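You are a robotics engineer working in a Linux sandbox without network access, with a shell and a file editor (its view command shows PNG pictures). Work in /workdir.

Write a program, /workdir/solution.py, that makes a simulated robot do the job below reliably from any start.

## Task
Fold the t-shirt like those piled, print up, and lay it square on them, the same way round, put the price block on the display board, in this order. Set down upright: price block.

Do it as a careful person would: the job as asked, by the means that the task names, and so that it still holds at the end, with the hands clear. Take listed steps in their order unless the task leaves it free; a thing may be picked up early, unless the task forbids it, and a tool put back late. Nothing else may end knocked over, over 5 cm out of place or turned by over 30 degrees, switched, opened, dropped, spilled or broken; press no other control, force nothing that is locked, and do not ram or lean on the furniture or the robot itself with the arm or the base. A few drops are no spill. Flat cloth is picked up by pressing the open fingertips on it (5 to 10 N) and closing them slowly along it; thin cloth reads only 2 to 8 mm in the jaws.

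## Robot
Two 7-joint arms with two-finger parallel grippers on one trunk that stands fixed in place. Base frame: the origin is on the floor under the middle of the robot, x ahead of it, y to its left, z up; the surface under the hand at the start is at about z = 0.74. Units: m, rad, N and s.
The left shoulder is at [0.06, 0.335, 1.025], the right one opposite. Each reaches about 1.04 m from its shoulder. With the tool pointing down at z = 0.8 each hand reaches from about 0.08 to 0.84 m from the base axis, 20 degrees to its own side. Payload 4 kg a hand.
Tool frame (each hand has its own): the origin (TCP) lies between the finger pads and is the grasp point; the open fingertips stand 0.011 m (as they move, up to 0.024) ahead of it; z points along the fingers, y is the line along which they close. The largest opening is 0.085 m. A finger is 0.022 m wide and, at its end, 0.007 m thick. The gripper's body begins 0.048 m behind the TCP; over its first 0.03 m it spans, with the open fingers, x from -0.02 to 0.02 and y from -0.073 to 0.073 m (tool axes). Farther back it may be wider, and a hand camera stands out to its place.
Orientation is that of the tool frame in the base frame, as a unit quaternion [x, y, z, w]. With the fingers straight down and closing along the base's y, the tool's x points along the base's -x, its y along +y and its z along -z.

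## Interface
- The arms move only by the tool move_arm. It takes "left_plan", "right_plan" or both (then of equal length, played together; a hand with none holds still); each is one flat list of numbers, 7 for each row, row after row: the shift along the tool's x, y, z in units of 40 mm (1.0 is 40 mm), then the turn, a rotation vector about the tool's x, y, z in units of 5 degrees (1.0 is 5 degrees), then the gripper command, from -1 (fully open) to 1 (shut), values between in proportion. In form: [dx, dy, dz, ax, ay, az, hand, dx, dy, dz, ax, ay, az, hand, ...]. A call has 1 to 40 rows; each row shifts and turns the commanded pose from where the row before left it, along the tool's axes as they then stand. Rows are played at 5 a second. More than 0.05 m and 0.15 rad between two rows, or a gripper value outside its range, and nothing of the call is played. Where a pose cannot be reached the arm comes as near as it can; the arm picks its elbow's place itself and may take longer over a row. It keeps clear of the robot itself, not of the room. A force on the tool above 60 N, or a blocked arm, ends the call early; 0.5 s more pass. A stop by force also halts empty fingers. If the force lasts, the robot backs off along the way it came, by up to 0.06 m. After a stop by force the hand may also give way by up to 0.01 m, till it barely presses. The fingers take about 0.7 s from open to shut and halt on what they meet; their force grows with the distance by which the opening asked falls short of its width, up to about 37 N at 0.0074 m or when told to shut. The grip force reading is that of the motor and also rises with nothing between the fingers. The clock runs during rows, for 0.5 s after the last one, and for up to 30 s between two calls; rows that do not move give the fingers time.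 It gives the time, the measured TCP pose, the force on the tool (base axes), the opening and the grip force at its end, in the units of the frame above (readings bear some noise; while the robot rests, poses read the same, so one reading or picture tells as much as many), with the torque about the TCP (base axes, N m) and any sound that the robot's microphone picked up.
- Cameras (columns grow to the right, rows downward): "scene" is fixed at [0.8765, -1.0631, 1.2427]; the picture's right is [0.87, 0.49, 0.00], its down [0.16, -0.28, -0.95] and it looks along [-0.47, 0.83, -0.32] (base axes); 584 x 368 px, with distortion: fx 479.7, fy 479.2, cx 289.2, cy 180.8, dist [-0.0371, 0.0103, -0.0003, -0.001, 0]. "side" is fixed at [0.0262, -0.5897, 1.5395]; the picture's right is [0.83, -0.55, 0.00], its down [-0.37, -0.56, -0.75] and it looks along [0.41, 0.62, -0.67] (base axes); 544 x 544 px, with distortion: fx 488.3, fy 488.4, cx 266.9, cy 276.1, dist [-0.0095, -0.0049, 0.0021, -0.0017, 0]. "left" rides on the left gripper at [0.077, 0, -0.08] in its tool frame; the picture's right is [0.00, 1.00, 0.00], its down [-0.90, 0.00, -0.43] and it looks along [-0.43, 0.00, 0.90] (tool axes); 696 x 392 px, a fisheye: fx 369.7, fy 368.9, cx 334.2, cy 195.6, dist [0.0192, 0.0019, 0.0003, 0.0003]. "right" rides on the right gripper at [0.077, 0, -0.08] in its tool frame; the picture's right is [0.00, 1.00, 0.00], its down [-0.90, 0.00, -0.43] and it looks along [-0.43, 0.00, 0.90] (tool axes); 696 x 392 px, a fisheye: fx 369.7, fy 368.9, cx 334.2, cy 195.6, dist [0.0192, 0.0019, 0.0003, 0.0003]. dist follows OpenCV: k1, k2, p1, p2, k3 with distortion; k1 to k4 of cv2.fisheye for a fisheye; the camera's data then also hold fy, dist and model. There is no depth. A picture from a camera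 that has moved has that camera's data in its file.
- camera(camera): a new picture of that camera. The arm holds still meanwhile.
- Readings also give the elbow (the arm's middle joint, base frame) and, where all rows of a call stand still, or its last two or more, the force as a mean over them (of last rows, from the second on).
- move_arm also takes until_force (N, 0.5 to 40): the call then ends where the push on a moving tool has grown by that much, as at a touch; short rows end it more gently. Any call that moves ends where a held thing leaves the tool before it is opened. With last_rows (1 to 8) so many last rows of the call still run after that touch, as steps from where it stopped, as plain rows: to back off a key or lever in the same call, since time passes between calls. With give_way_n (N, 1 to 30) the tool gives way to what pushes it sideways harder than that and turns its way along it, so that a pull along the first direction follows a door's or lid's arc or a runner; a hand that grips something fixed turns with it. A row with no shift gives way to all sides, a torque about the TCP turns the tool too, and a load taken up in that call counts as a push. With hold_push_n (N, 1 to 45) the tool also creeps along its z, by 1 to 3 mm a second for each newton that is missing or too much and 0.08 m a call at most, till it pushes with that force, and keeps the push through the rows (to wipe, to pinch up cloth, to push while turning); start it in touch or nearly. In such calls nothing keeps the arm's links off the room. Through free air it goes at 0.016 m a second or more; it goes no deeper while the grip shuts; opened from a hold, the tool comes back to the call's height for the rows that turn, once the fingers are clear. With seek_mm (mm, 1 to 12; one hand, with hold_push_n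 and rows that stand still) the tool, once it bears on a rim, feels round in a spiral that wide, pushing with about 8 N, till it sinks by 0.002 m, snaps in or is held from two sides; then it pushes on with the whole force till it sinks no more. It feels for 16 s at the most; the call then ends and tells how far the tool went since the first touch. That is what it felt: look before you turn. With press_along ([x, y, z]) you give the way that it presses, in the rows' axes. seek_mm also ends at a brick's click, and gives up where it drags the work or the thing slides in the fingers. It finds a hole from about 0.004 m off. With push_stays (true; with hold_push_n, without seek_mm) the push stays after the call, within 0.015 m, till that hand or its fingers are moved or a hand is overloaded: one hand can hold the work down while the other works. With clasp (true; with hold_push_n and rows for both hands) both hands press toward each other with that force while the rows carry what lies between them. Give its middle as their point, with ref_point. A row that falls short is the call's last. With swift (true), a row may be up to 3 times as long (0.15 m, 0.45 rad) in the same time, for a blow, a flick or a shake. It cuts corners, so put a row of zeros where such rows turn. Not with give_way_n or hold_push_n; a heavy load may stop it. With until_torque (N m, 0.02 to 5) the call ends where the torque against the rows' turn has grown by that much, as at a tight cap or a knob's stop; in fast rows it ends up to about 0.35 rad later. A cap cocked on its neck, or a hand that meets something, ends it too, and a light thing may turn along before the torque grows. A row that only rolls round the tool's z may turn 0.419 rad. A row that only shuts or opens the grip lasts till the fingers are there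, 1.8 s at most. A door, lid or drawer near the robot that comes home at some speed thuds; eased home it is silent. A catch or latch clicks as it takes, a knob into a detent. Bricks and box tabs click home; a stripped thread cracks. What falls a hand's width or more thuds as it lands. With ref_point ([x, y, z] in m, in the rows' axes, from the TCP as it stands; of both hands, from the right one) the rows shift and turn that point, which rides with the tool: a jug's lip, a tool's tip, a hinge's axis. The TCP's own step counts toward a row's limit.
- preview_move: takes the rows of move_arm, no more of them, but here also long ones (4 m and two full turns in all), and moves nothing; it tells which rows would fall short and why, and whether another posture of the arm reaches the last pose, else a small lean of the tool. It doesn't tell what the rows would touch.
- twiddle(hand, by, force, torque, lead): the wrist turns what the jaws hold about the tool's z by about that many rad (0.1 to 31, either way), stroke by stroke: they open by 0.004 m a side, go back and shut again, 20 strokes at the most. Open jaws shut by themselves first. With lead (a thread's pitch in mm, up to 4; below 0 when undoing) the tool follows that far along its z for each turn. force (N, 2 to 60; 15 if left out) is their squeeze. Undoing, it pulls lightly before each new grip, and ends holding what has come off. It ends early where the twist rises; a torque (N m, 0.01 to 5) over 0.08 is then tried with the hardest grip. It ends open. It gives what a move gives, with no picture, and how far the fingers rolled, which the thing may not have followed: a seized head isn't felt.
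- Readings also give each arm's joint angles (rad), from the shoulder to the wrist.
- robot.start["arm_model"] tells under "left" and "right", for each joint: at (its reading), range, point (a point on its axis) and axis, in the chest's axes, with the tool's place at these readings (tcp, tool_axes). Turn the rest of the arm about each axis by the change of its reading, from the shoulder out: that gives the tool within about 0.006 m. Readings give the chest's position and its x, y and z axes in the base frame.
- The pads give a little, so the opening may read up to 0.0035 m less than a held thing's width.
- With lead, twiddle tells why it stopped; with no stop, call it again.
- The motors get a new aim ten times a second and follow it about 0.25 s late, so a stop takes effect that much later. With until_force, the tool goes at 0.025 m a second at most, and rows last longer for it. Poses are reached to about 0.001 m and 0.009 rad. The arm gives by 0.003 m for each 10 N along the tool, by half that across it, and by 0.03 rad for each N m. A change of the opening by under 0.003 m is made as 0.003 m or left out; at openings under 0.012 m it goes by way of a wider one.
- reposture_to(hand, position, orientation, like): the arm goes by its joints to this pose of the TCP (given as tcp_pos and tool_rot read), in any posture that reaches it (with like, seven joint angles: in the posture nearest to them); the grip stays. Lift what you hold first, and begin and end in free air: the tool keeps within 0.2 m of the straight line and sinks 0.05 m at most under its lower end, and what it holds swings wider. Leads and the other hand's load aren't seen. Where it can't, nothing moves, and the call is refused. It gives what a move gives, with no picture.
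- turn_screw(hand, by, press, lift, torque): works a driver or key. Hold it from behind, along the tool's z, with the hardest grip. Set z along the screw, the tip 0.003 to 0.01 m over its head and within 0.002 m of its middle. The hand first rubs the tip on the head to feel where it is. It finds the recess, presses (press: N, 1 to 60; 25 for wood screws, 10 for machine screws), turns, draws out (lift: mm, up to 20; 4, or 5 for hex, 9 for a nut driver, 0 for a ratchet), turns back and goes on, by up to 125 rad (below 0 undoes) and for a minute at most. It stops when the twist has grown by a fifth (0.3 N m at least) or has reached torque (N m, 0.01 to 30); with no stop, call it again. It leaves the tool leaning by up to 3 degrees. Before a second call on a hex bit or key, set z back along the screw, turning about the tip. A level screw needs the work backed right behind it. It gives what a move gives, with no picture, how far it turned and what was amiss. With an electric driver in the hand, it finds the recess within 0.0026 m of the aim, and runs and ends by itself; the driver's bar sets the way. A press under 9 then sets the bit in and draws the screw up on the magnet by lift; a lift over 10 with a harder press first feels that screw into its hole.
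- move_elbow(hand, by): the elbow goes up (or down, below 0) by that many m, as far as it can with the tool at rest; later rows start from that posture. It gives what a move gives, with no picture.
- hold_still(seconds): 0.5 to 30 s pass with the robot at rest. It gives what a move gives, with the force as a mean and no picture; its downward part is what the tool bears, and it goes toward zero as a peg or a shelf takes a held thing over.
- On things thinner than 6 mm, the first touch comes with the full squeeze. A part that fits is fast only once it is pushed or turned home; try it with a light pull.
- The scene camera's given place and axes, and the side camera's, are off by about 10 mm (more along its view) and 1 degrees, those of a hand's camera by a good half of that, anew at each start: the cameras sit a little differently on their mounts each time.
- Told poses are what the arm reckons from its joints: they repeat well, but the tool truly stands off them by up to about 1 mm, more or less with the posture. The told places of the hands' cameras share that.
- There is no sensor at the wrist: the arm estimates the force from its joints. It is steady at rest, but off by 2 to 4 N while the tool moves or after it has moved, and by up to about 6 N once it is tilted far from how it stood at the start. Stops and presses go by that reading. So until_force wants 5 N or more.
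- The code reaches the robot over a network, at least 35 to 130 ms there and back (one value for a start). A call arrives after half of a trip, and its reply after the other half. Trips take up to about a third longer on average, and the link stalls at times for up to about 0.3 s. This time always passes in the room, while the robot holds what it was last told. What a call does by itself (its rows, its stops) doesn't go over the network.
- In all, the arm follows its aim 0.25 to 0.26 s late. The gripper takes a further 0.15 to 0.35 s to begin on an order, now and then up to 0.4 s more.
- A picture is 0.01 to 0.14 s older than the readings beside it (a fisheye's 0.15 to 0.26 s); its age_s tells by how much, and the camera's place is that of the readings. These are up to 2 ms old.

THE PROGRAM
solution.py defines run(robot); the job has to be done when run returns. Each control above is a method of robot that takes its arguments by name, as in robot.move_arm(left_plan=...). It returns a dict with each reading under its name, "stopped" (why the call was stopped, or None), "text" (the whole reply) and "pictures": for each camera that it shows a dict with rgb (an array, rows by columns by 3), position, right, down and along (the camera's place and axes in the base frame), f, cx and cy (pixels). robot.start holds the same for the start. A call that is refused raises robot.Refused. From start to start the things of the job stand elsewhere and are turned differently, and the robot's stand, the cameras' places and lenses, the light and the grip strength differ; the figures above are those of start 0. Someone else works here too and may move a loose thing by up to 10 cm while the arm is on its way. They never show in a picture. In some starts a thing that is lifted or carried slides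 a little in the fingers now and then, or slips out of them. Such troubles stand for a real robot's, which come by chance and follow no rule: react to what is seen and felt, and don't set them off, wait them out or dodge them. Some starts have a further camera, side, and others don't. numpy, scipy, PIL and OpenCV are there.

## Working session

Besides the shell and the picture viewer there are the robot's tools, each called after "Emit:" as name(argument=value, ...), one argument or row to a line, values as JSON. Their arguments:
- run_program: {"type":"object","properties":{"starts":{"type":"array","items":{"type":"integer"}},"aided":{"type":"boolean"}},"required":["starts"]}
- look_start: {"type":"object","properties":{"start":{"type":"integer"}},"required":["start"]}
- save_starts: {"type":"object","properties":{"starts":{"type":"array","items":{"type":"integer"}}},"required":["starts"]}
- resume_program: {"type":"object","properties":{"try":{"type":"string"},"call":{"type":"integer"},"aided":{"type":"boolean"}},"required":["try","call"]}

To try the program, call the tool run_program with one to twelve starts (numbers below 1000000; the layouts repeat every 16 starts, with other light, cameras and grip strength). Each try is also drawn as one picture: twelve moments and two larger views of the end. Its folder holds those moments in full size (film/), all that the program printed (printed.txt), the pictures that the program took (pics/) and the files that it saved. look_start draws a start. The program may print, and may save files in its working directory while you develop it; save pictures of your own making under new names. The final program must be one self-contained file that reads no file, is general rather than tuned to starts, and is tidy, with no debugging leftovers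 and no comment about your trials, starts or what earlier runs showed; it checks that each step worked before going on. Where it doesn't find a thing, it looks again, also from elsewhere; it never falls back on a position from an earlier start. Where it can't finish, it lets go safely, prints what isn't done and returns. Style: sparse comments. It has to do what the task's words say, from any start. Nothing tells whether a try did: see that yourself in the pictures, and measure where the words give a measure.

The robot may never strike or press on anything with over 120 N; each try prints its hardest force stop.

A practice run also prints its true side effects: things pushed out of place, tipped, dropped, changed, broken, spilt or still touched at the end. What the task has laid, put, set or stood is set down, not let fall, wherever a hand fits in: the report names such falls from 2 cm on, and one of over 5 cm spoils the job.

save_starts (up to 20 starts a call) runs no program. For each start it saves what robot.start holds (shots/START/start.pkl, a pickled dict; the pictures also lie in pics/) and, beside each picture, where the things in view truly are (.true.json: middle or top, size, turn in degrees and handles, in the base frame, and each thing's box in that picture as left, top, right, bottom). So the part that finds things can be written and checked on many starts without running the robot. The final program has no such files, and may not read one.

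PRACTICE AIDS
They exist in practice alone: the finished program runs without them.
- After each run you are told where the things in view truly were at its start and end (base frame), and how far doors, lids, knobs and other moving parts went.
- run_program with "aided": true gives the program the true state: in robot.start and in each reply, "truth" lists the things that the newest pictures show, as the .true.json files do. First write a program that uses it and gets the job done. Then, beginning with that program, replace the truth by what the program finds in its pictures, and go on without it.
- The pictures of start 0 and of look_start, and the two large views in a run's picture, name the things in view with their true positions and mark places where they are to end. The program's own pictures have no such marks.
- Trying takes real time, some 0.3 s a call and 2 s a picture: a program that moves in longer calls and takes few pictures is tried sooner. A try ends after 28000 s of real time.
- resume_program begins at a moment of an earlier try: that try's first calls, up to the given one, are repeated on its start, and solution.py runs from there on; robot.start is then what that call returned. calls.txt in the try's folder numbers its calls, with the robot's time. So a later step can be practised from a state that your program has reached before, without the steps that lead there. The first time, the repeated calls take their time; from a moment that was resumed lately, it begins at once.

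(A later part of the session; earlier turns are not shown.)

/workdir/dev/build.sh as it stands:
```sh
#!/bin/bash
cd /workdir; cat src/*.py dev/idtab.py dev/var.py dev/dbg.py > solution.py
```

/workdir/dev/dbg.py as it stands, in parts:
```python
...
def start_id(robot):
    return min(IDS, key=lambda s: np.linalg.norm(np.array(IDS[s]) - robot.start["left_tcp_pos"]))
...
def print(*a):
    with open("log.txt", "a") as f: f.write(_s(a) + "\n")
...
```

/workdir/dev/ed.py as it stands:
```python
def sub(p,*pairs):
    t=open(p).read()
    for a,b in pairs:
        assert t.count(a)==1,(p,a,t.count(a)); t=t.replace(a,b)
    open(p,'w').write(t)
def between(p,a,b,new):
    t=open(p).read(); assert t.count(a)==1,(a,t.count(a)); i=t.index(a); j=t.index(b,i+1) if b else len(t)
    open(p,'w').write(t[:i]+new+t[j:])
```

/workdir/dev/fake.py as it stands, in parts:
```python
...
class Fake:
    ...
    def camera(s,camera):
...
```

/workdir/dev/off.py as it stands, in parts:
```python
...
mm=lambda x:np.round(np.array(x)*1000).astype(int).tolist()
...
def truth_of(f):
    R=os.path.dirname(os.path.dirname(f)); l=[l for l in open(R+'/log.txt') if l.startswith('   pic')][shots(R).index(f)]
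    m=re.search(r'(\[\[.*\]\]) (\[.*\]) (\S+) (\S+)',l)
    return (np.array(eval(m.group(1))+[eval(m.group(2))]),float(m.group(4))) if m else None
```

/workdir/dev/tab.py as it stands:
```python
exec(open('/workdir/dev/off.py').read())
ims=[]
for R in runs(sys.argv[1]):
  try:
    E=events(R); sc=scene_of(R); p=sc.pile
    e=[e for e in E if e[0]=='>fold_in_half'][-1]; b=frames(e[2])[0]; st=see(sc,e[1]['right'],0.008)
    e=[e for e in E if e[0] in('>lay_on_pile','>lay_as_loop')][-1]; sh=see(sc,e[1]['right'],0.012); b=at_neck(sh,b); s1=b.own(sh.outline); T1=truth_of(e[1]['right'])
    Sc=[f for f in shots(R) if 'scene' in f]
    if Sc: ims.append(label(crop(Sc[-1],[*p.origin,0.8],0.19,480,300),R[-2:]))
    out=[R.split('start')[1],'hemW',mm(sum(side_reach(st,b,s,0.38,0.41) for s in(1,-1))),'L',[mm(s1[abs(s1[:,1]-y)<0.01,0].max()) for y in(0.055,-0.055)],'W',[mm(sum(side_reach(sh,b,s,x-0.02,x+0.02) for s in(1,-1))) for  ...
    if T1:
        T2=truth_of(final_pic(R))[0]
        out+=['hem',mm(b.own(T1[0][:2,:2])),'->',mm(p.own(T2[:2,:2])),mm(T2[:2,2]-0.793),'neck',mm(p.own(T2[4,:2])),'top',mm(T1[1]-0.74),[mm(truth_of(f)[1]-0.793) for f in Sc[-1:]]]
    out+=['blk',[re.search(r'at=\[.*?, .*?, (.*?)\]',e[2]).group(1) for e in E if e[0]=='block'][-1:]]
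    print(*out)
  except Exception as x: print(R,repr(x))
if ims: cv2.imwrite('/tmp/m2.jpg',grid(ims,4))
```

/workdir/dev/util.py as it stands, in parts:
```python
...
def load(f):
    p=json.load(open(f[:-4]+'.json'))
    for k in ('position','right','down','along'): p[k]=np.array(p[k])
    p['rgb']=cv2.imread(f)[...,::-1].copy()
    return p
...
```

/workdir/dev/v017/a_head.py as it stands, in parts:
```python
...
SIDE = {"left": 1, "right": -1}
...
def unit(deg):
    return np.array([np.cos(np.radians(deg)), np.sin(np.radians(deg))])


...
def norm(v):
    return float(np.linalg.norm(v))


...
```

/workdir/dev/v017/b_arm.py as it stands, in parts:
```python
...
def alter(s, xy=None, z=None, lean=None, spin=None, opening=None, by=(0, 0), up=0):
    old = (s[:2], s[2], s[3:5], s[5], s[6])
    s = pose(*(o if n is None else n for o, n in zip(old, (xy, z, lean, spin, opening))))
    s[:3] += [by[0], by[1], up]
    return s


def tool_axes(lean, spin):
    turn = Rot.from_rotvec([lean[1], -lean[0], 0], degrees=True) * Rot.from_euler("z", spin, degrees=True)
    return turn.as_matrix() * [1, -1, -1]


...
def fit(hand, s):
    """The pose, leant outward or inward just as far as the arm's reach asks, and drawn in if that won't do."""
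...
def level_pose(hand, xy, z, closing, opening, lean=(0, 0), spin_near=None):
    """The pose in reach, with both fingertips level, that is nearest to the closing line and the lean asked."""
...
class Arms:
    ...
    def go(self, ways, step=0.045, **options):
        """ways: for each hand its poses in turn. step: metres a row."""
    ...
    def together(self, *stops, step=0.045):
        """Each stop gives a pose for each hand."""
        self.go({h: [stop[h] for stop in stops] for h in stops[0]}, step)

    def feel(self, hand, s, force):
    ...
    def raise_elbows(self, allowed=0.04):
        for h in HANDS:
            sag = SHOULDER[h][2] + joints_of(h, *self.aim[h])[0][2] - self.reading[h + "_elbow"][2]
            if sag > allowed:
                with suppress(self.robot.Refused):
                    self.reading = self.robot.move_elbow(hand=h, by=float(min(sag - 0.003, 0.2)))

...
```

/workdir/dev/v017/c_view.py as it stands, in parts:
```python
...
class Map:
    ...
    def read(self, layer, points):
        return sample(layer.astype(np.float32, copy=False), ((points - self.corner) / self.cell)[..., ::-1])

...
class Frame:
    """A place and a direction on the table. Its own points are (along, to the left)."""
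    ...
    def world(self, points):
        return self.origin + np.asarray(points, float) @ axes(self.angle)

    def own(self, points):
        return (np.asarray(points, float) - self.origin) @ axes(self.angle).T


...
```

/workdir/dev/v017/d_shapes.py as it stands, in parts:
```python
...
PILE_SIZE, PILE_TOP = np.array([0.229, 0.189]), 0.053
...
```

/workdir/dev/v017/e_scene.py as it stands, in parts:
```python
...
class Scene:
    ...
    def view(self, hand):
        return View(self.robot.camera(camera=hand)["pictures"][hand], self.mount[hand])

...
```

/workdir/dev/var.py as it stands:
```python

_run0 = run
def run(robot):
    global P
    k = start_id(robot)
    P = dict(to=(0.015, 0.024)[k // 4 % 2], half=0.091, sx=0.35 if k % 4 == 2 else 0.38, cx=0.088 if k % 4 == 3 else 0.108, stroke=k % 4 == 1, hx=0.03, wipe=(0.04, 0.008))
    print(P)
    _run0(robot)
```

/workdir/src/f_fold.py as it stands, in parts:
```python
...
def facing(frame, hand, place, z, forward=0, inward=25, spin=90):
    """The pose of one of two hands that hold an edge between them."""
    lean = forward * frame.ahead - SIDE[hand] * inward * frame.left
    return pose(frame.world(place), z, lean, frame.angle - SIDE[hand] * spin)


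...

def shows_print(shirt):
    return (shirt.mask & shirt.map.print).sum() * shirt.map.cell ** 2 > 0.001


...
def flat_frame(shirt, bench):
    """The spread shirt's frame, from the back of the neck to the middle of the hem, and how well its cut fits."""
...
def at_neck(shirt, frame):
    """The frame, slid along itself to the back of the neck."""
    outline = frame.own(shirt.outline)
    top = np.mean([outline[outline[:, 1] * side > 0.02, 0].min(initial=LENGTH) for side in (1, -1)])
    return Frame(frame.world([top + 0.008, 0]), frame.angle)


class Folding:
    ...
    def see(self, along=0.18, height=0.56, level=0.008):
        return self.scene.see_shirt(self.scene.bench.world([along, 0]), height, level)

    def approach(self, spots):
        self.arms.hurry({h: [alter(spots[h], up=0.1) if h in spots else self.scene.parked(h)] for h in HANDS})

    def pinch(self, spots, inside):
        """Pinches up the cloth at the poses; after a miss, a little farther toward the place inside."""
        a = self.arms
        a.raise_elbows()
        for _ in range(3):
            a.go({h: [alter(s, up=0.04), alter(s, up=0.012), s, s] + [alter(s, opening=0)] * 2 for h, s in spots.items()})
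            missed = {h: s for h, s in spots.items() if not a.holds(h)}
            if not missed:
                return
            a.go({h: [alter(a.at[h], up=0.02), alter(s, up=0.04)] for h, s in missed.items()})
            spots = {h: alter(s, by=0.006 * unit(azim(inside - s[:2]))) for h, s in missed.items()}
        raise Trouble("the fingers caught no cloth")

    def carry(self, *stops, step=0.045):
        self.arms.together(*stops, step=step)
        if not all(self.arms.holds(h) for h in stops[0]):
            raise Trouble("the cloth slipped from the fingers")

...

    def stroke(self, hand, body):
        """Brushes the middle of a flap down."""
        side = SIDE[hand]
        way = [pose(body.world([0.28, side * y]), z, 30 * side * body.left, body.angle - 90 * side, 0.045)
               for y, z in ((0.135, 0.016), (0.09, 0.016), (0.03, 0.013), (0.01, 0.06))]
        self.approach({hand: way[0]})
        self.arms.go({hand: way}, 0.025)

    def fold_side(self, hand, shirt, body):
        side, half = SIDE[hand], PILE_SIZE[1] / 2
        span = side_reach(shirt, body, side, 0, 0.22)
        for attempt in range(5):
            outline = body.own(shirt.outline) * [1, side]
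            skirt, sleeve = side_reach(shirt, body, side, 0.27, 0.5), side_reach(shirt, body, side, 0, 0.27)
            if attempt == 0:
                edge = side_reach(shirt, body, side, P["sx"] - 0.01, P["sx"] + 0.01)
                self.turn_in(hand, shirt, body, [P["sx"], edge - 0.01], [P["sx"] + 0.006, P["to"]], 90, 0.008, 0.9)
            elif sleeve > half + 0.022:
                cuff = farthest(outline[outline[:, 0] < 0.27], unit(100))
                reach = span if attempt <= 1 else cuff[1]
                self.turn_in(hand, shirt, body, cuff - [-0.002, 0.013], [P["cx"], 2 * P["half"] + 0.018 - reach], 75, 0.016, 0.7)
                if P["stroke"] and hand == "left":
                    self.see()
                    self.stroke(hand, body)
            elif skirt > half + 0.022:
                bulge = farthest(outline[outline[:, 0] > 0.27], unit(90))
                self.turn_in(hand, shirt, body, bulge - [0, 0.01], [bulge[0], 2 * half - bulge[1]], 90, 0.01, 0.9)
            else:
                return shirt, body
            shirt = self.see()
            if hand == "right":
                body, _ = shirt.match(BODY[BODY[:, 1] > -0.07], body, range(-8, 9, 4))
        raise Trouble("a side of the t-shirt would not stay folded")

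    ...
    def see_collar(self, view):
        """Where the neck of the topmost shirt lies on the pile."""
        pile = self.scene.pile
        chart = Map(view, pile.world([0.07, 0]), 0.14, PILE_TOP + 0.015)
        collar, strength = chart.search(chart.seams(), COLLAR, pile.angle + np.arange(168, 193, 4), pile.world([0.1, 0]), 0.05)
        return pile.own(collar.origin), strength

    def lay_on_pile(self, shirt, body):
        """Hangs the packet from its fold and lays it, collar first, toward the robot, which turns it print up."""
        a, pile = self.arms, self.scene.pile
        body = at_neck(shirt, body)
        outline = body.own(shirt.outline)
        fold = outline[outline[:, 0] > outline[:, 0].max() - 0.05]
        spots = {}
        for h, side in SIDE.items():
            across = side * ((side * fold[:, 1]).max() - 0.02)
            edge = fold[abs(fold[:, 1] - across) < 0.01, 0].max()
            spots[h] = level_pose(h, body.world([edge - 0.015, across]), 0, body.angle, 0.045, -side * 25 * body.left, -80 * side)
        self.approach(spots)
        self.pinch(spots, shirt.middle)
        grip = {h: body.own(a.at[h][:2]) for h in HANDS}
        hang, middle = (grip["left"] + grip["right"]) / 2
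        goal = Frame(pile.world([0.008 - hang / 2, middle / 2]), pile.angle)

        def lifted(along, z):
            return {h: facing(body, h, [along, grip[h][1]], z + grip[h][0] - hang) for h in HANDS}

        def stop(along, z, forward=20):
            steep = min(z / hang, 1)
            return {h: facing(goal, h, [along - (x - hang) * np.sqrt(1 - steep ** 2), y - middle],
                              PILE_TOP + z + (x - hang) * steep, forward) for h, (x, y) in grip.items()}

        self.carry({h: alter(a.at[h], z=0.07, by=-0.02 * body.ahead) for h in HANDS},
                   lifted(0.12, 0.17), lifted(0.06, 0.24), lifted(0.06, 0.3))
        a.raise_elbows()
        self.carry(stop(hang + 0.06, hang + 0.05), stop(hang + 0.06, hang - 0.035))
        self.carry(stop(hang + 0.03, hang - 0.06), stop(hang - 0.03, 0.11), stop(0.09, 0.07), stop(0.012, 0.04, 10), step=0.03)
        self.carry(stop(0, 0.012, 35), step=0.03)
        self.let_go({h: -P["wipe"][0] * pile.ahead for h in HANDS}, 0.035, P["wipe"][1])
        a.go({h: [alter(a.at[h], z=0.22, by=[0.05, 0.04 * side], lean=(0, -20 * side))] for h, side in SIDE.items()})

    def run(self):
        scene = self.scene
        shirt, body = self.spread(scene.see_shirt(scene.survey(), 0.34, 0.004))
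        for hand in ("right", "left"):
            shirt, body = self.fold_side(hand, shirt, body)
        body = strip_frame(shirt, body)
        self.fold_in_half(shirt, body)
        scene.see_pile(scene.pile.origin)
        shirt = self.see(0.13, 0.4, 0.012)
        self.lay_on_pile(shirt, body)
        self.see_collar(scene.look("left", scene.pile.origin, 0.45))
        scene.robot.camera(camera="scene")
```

View /tmp/m1.jpg

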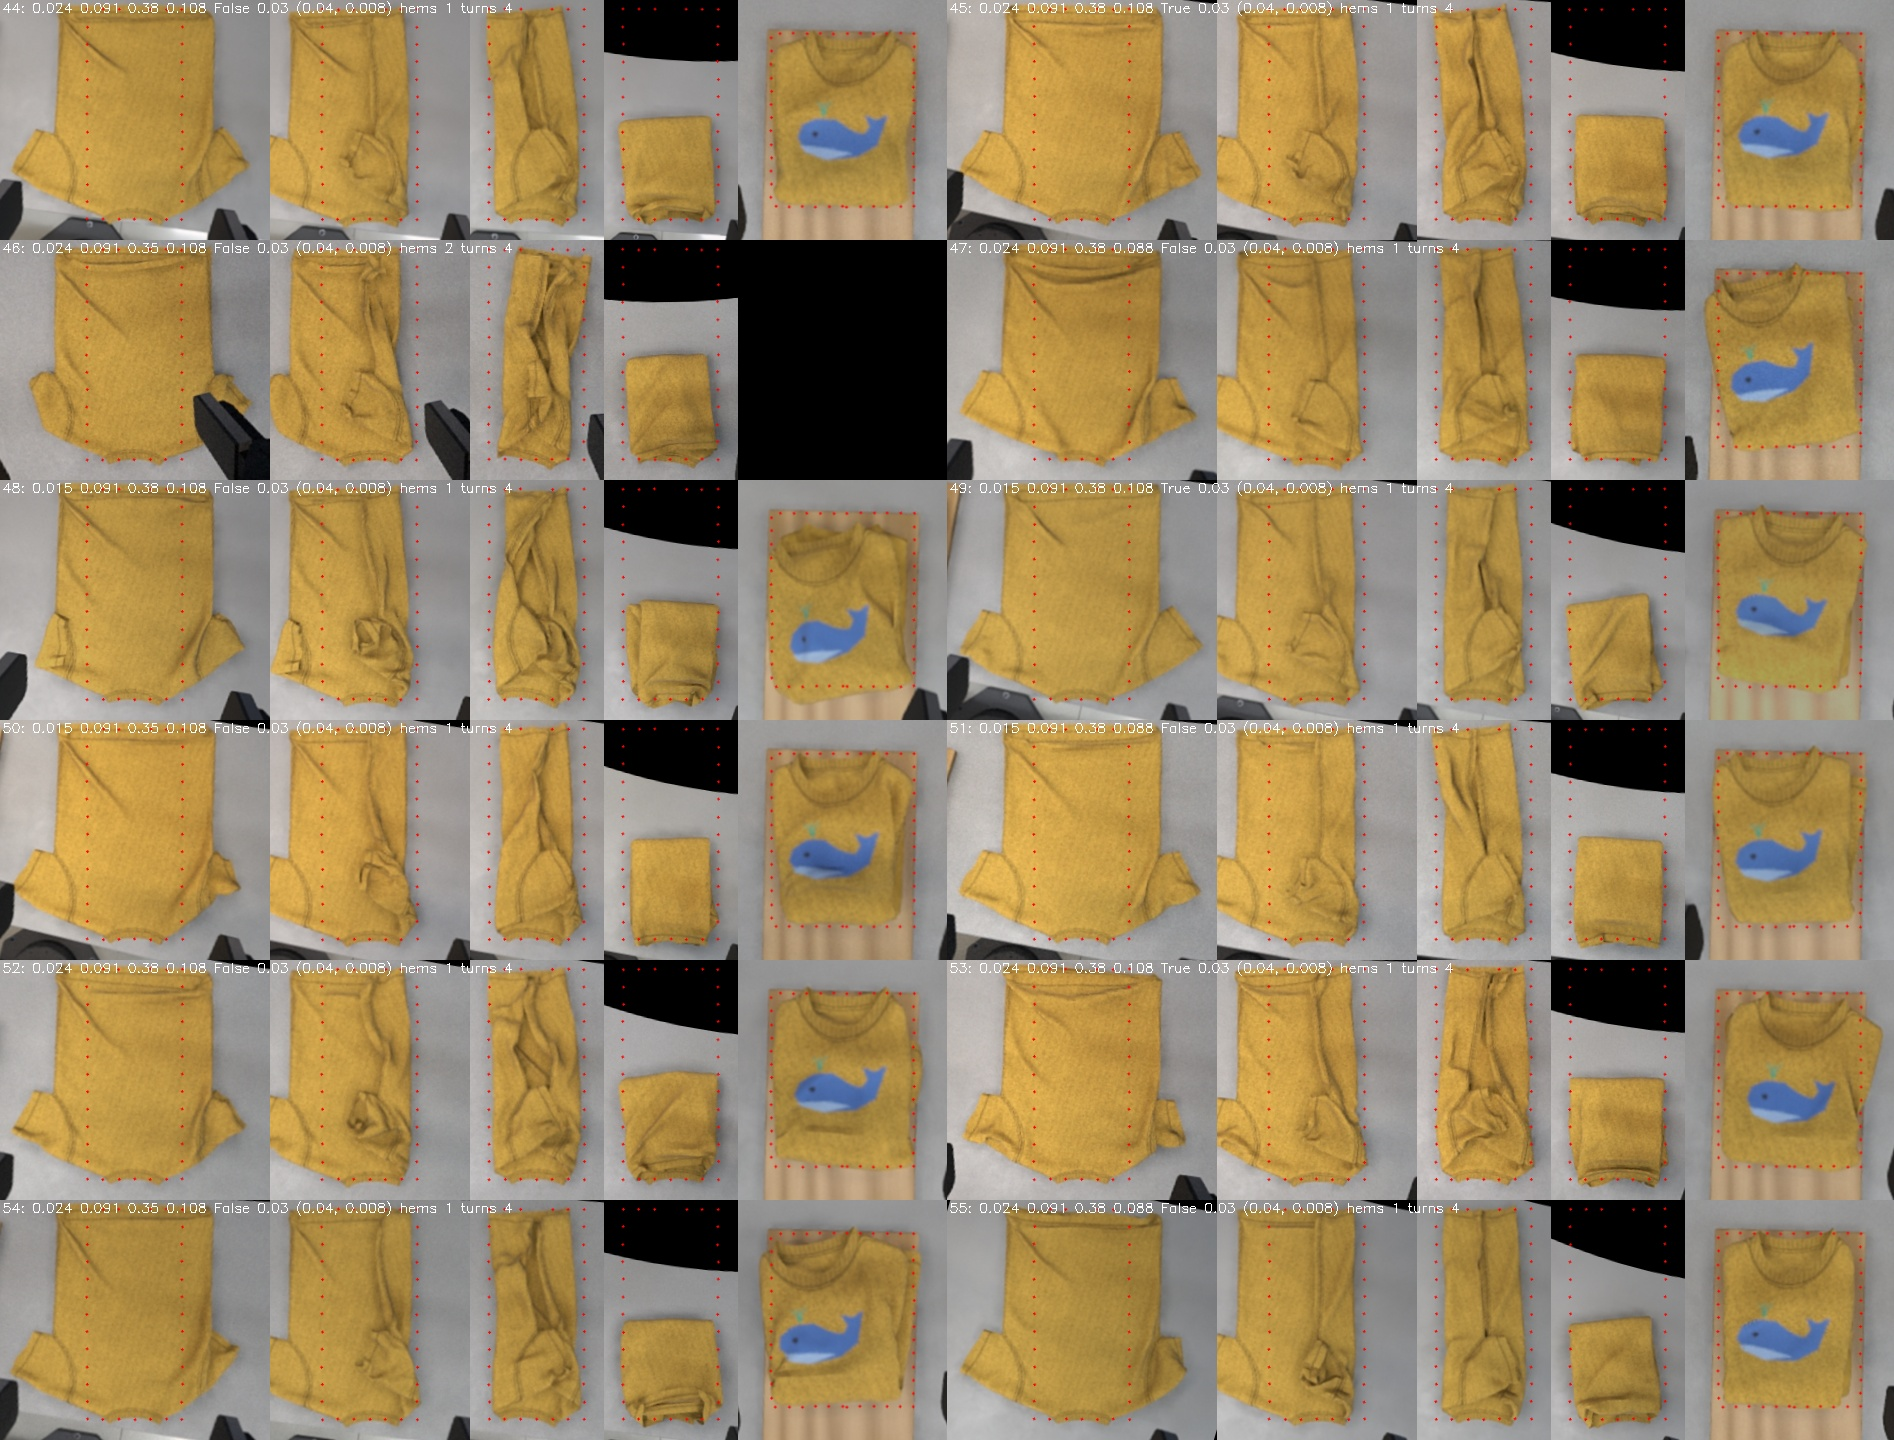

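```bash
cd /workdir && grep -A6 ">lay_on_pile" runs/019_start46/log.txt | cut -c1-330; tail -4 runs/019_start46/calls.txt | cut -c1-200; grep -E "^(bench|board)" runs/019_start46/log.txt; tail -14 runs/019_start53/log.txt | grep -v "pic " | cut -c1-200; ls runs/019_start46/film; for s in 47 48 54; do grep -A6 ">lay_on_pile" runs/019_start$s/log.txt | grep -v pic | cut -c1-200 | sed -n '2p;6p'; done
```

```text
>lay_on_pile #67   [0.438, 0.182] -0.9
pinch t=180 real=724 | l at=[0.628, 0.248, 0.0] w=7.2 F=[0.3, 0.0, 2.2] o=[0, -24, -91] | r at=[0.631, 0.123, 0.0] w=6.0 F=[-2.7, -1.0, 3.8] o=[0, 24, 89]
carry t=184 real=758 | l at=[0.497, 0.251, 0.297] w=7.2 F=[-0.7, 0.1, 0.8] o=[0, -25, -91] | r at=[0.495, 0.125, 0.303] w=5.6 F=[0.0, 0.3, -0.3] o=[0, 25, 89]
   !! 72 stopped in row 9 (left hand): the held thing left the tool; the commanded pose is now the measured one [-0.806, 0.756, -0.436, 0.862, -0.12, 1.311, 2.306] [0.777, 1.019, -0.333, 0.979, -0.094, -0.164, 0.749]
Trouble in go stopped in row 9 (left hand): the held thing left the tool; the commanded pose is now the measured one
Trouble in carry stopped in row 9 (left hand): the held thing left the tool; the commanded pose is now the measured one
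Trouble in lay_on_pile stopped in row 9 (left hand): the held thing left the tool; the commanded pose is now the measured one
69 177.6 s move_elbow
70 180.3 s move_arm
71 183.7 s move_arm
72 186.4 s move_arm
board [0.506, 0.68] -15.5 pile [0.54, 0.669] -14.0
bench [0.39, 0.195] -7.8
board [0.506, 0.68] -15.5 pile [0.539, 0.668] -14.0
find [0.473, 0.501] -10.8 True #77
>move #77  [0.473, 0.501] -10.8
spot [0.474, 0.502] -11.2 True #79
   !! 81 stopped in row 16 (left hand): the held thing left the tool; the commanded pose is now the measured one [0.18, 0.454, 0.129, 2.257, -0.131, 0.297, 0.012] [-0.447, 0.653, 0.356, 1.162, -0.344,
Trouble in go stopped in row 16 (left hand): the held thing left the tool; the commanded pose is now the measured one
Trouble in move stopped in row 16 (left hand): the held thing left the tool; the commanded pose is now the measured one
match [0.557, 0.295] 2.1 0.546 #85
match [0.556, 0.296] 2.3 0.809 #88
spot [0.421, 0.348] 4.9 True #88
find [0.421, 0.348] 4.9 True #88
END real 817
00_0s.png
01_15s.png
02_32s.png
03_45s.png
04_59s.png
05_78s.png
06_90s.png
07_112s.png
08_128s.png
09_144s.png
10_175s.png
11_186s.png
pinch t=157 real=616 | l at=[0.632, -0.058, 0.0] w=5.3 F=[-1.7, -2.3, 3.8] o=[2, -24, -85] | r at=[0.64, -0.197, 0.0] w=5.9 F=[-1.8, -0.6, 10.7] o=[-2, 24, 95]
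carry t=168 real=736 | l at=[0.438, 0.367, 0.065] w=4.7 F=[-0.1, -3.6, -0.2] o=[22, -27, -92] | r at=[0.439, 0.228, 0.065] w=5.3 F=[-0.1, -0.6, 1.3] o=[36, 24, 88]
pinch t=159 real=635 | l at=[0.6, -0.142, 0.0] w=8.0 F=[-3.0, -0.6, 4.5] o=[3, -24, -82] | r at=[0.617, -0.284, 0.0] w=6.9 F=[-2.7, -0.4, 6.3] o=[-3, 24, 98]
carry t=171 real=784 | l at=[0.435, 0.293, 0.065] w=7.6 F=[0.8, -0.6, 3.3] o=[13, -10, -72] | r at=[0.482, 0.158, 0.065] w=6.4 F=[-1.0, 1.2, -0.9] o=[26, 35, 108]
pinch t=151 real=581 | l at=[0.698, -0.111, 0.0] w=7.0 F=[-2.2, -2.2, 6.5] o=[3, -24, -83] | r at=[0.717, -0.257, 0.0] w=5.2 F=[-0.6, 0.5, 3.4] o=[-3, 24, 97]
carry t=164 real=712 | l at=[0.657, 0.321, 0.065] w=6.3 F=[-0.3, -2.5, -1.2] o=[33, -27, -94] | r at=[0.647, 0.174, 0.065] w=4.4 F=[0.3, -0.4, 3.8] o=[37, 23, 86]
```

View /workdir/runs/019_start46/film.png

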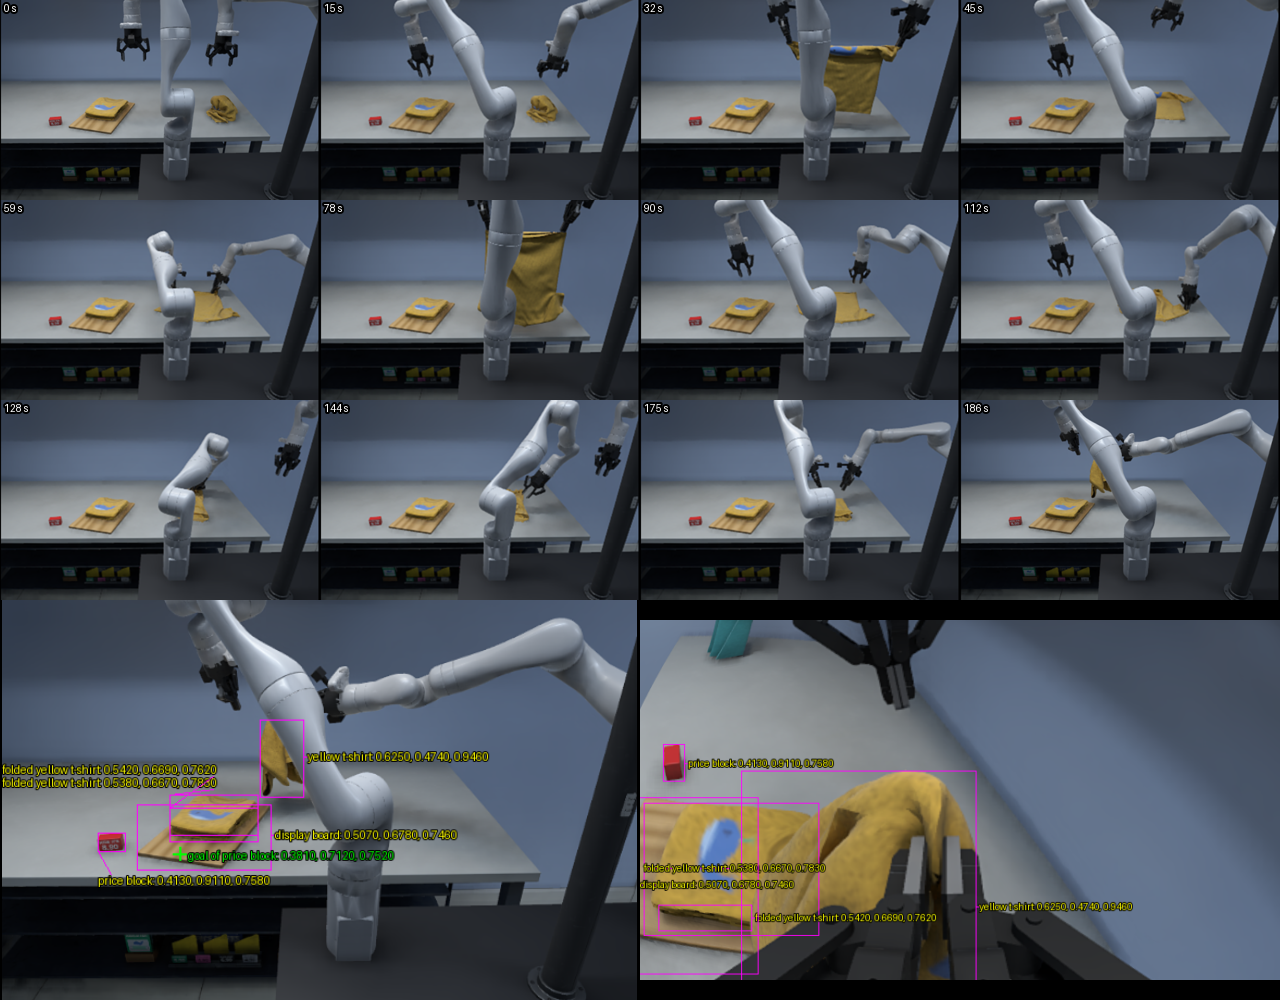

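```bash
cd /workdir && ls shots | tr '\n' ' '; python3 - <<'E'
import pickle,numpy as np
from scipy.spatial.transform import Rotation as Rot
s=pickle.load(open('shots/46/start.pkl','rb')); M=s['arm_model']
print({k:(type(v).__name__) for k,v in M['left'].items()})
def fk(h,q):
    m=M[h]; J=m['joints']; p=np.array(m['tcp']); A=np.array(m['tool_axes']).T
    for j,a in list(zip(J,q))[::-1]:
        R=Rot.from_rotvec(np.array(j['axis'])*(a-j['at'])).as_matrix(); p=np.array(j['point'])+R@(p-j['point']); A=R@A
    return p+[0,0,1.0246],A
l,Al=fk('left',[-0.806, 0.756, -0.436, 0.862, -0.12, 1.311, 2.306]); r,Ar=fk('right',[0.777, 1.019, -0.333, 0.979, -0.094, -0.164, 0.749])
print(l,Al[:,2],r,Ar[:,2],np.linalg.norm(l+0.024*Al[:,2]-r-0.024*Ar[:,2]),np.linalg.norm(l-r))
import json,glob
for k in range(16):
    T=[t for f in glob.glob(f'shots/{k}/pics/*.true.json') for t in (lambda j: j if isinstance(j,list) else j.get('things',j.get('truth')))(json.load(open(f)))]
    g=lambda n:[t for t in T if t['name']==n and 'centre' in t][0]
    print(k,g('display board')['centre'][:2],g('yellow t-shirt')['centre'][:2],g('price block')['centre'][:2])
E
```

```text
0 1 10 11 12 13 14 15 16 17 18 19 2 20 21 22 23 24 25 26 27 28 29 3 30 31 32 33 34 35 36 37 38 39 4 40 41 42 43 44 45 46 47 48 49 5 50 51 52 53 54 55 56 57 58 59 6 7 8 9 {'at': 'list', 'range': 'list', 'point': 'list', 'axis': 'list', 'slides': 'list', 'tcp': 'list', 'tool_axes': 'list'}Traceback (most recent call last):
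  File "<stdin>", line 10, in <module>
  File "<stdin>", line 6, in fk
KeyError: 'joints'
```

```bash
cd /workdir && python3 - <<'E'
import pickle,numpy as np
from scipy.spatial.transform import Rotation as Rot
s=pickle.load(open('shots/46/start.pkl','rb')); M=s['arm_model']
def fk(h,q):
    m=M[h]; p=np.array(m['tcp']); A=np.array(m['tool_axes']).T
    for i in range(6,-1,-1):
        R=Rot.from_rotvec(np.array(m['axis'][i])*(q[i]-m['at'][i])).as_matrix(); p=np.array(m['point'][i])+R@(p-m['point'][i]); A=R@A
    return p+[0,0,1.0246],A
l,Al=fk('left',[-0.806, 0.756, -0.436, 0.862, -0.12, 1.311, 2.306]); r,Ar=fk('right',[0.777, 1.019, -0.333, 0.979, -0.094, -0.164, 0.749])
print(l,Al[:,2],r,Ar[:,2],np.linalg.norm(l+0.024*Al[:,2]-r-0.024*Ar[:,2]),np.linalg.norm(l-r))
import json,glob
for k in range(16):
    T=[t for f in glob.glob(f'shots/{k}/pics/*.true.json') for t in (lambda j: j if isinstance(j,list) else j.get('things',j.get('truth')))(json.load(open(f)))]
    g=lambda n:[t for t in T if t['name']==n and 'centre' in t][0]
    print(k,g('display board')['centre'][:2],g('yellow t-shirt')['centre'][:2],g('price block')['centre'][:2])
E
```

```text
[0.66240254 0.6104776  1.06127819] [ 0.40840293 -0.2257323  -0.88445094] [0.61282761 0.43101115 1.0593226 ] [ 0.51851076  0.82330977 -0.23088459] 0.16185298110817126 0.18619802072757954
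0 [0.501, 0.245] [0.53, -0.367] [0.403, 0.467]
1 [0.645, 0.119] [0.639, -0.446] [0.585, 0.312]
2 [0.59, 0.158] [0.652, -0.438] [0.511, 0.403]
3 [0.59, 0.191] [0.681, -0.469] [0.519, 0.378]
4 [0.507, 0.088] [0.443, -0.579] [0.411, 0.31]
5 [0.556, 0.296] [0.505, -0.268] [0.472, 0.503]Traceback (most recent call last):
  File "<stdin>", line 15, in <module>
  File "<stdin>", line 14, in <lambda>
IndexError: list index out of range
```

```bash
cd /workdir && python3 - <<'E'
exec(open('dev/ed.py').read())
sub('src/b_arm.py',
('''        """Each stop gives a pose for each hand."""
        self.go({h: [stop[h] for stop in stops] for h in stops[0]}, step)
''','''        """Each stop gives a pose for each hand. Where one hand has to fall short, the other does so too."""
        short = [max((fit(h, s)[:2] - s[:2] for h, s in stop.items()), key=norm) for stop in stops]
        self.go({h: [alter(stop[h], by=by) for stop, by in zip(stops, short)] for h in stops[0]}, step)
'''))
p='src/f_fold.py'
between(p,'    def stroke(self','    def fold_side(self','''    def smooth_sleeves(self, body):
        stops = [{h: alter(facing(body, h, [x, side * y], z), opening=0.03) for h, side in SIDE.items()}
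                 for x, y, z in ((0.105, 0.11, 0.03), (0.105, 0.115, P["sm"]), (0.135, 0.245, P["sm"]), (0.135, 0.25, 0.08))]
        self.approach(stops[0])
        self.arms.together(*stops, step=0.02)

''')
sub(p,('''                if P["stroke"] and hand == "left":
                    self.see()
                    self.stroke(hand, body)
''',''),
('''    def pinch(self, spots, inside):
        """Pinches up the cloth at the poses; after a miss, a little farther toward the place inside."""
''','''    def pinch(self, spots, inside, pinning=False):
        """Pinches up the cloth at the poses; after a miss, a little farther toward the place inside."""
'''),
('''            a.go({h: [alter(s, up=0.04), alter(s, up=0.012), s, s] + [alter(s, opening=0)] * 2 for h, s in spots.items()})
''','''            a.go({h: [alter(s, up=0.04), alter(s, up=0.012), s, s] + (pinned(s, inside) if pinning else [alter(s, opening=0)] * 2)
                  for h, s in spots.items()})
'''),
('''def shows_print''','''def pinned(s, inside):
    """The poses that shut the fingers while the one nearer to the place inside stays put."""
    line = unit(s[5] + 90)
    line *= np.sign(line @ (inside - s[:2]))
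    openings = [*np.linspace(s[6], 0.014, 7), 0, 0, 0]
    return [alter(s, by=line * (s[6] - max(was, 0.008)) / 2, opening=now) for was, now in zip(openings, openings[1:])]


def shows_print'''),
('''        for hand in ("right", "left"):
            shirt, body = self.fold_side''','''        if P["sm"]:
            self.smooth_sleeves(body)
            shirt = self.see(level=0.005)
            body = flat_frame(shirt, scene.bench)[0]
        for hand in ("right", "left"):
            shirt, body = self.fold_side'''))
between(p,'    def lay_on_pile(self','    def run(self','''    def lay_on_pile(self, shirt, body):
        """Hangs the packet from its fold and draws it, collar last, over the pile's far edge, which turns it print up."""
        a, pile = self.arms, self.scene.pile
        body = at_neck(shirt, body)
        outline = body.own(shirt.outline)
        fold = outline[outline[:, 0] > outline[:, 0].max() - 0.05]
        across = {h: side * ((side * fold[:, 1]).max() - 0.02) for h, side in SIDE.items()}
        if P["one"]:
            across = {"left": sum(across.values()) / 2}
        spots = {}
        for h, y in across.items():
            edge = fold[abs(fold[:, 1] - y) < 0.01, 0].max()
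            spots[h] = level_pose(h, body.world([edge + 0.009 - P["w"] / 2, y]), 0, body.angle, P["w"], -SIDE[h] * 25 * body.left, -80 * SIDE[h])
        self.approach(spots)
        self.pinch(spots, body.origin, pinning=True)
        grip = {h: body.own(a.at[h][:2]) for h in spots}
        hang, middle = np.mean(list(grip.values()), 0)
        goal = Frame(pile.world([0.004 - hang / 2 + (P["w"] - 0.014) / 2 - 0.007, middle / 2]), pile.angle)

        def lifted(along, z):
            return {h: facing(body, h, [along, y], z + x - hang) for h, (x, y) in grip.items()}

        def stop(along, z, forward=20):
            steep = min(z / hang, 1)
            return {h: facing(goal, h, [along - (x - hang) * np.sqrt(1 - steep ** 2), y - middle],
                              PILE_TOP + z + (x - hang) * steep, forward) for h, (x, y) in grip.items()}

        self.carry({h: alter(a.at[h], z=0.07, by=-0.02 * body.ahead) for h in grip},
                   lifted(0.12, 0.17), lifted(0.06, 0.24), lifted(0.06, 0.3))
        a.raise_elbows()
        self.carry(stop(hang + 0.06, hang + 0.06), *[stop(hang + 0.06, hang + 0.03)] * 2)
        self.scene.robot.camera(camera="scene")
        self.carry(stop(hang + 0.06, hang - 0.035), stop(hang + 0.03, hang - 0.06), stop(hang - 0.03, 0.1), stop(0.09, 0.07),
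                   stop(0.012, 0.04, 10), step=0.03)
        for h in grip:
            self.see_collar(self.scene.view(h))
        self.carry(stop(0, 0.012, 35), step=0.03)
        ways = {}
        for h in grip:
            s = alter(a.at[h], opening=0.04)
            front = s[2] + 0.047 * max(tool_axes(s[3:5], s[5])[:2, 2] @ pile.ahead, 0)
            ways[h] = [s, s, s] + [alter(s, by=-back * pile.ahead, up=max(PILE_TOP + z - front, 0))
                                   for back, z in ((0.008, P["rz"]), (0.05, P["rz"] + 0.008), (0.06, 0.12))]
        a.go(ways, 0.02)
        a.go({h: [alter(a.at[h], z=0.22, by=[0.05, 0.04 * SIDE[h]], lean=(0, -20 * SIDE[h]))] for h in grip})

''')
open('dev/var.py','w').write('''
_run0 = run
def run(robot):
    global P
    k = start_id(robot)
    P = dict(one=k % 3 == 1, sm=(0, 0.003, 0, 0.006)[k % 4], w=(0.038, 0.046)[k // 3 % 2], rz=(0.034, 0.044)[k // 2 % 2], cx=(0.088, 0.08)[k // 6 % 2], to=0.022, half=0.091, sx=0.38, hx=0.05)
    print(P)
    _run0(robot)
''')
sub('dev/tab.py',("    out+=['blk'","""        i=[j for j,e in enumerate(E) if e[0]=='>lay_on_pile'][-1]
        out+=['w',re.findall(r'w=(\\S+)',E[i+1][2])]
        c=[e for e in E[i:] if e[0]=='see_collar']
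        if len(c)>1: out+=['held',mm(p.own(truth_of(c[0][1]['left'])[0][4,:2]))]
    if 0: out+=['blk'"""))
E
dev/build.sh; python3 dev/fake.py 33 | tail -2| cut -c1-220;python3 dev/fake.py 46 | tail -2| cut -c1-220
```

```text
END real 6

END real 5
```

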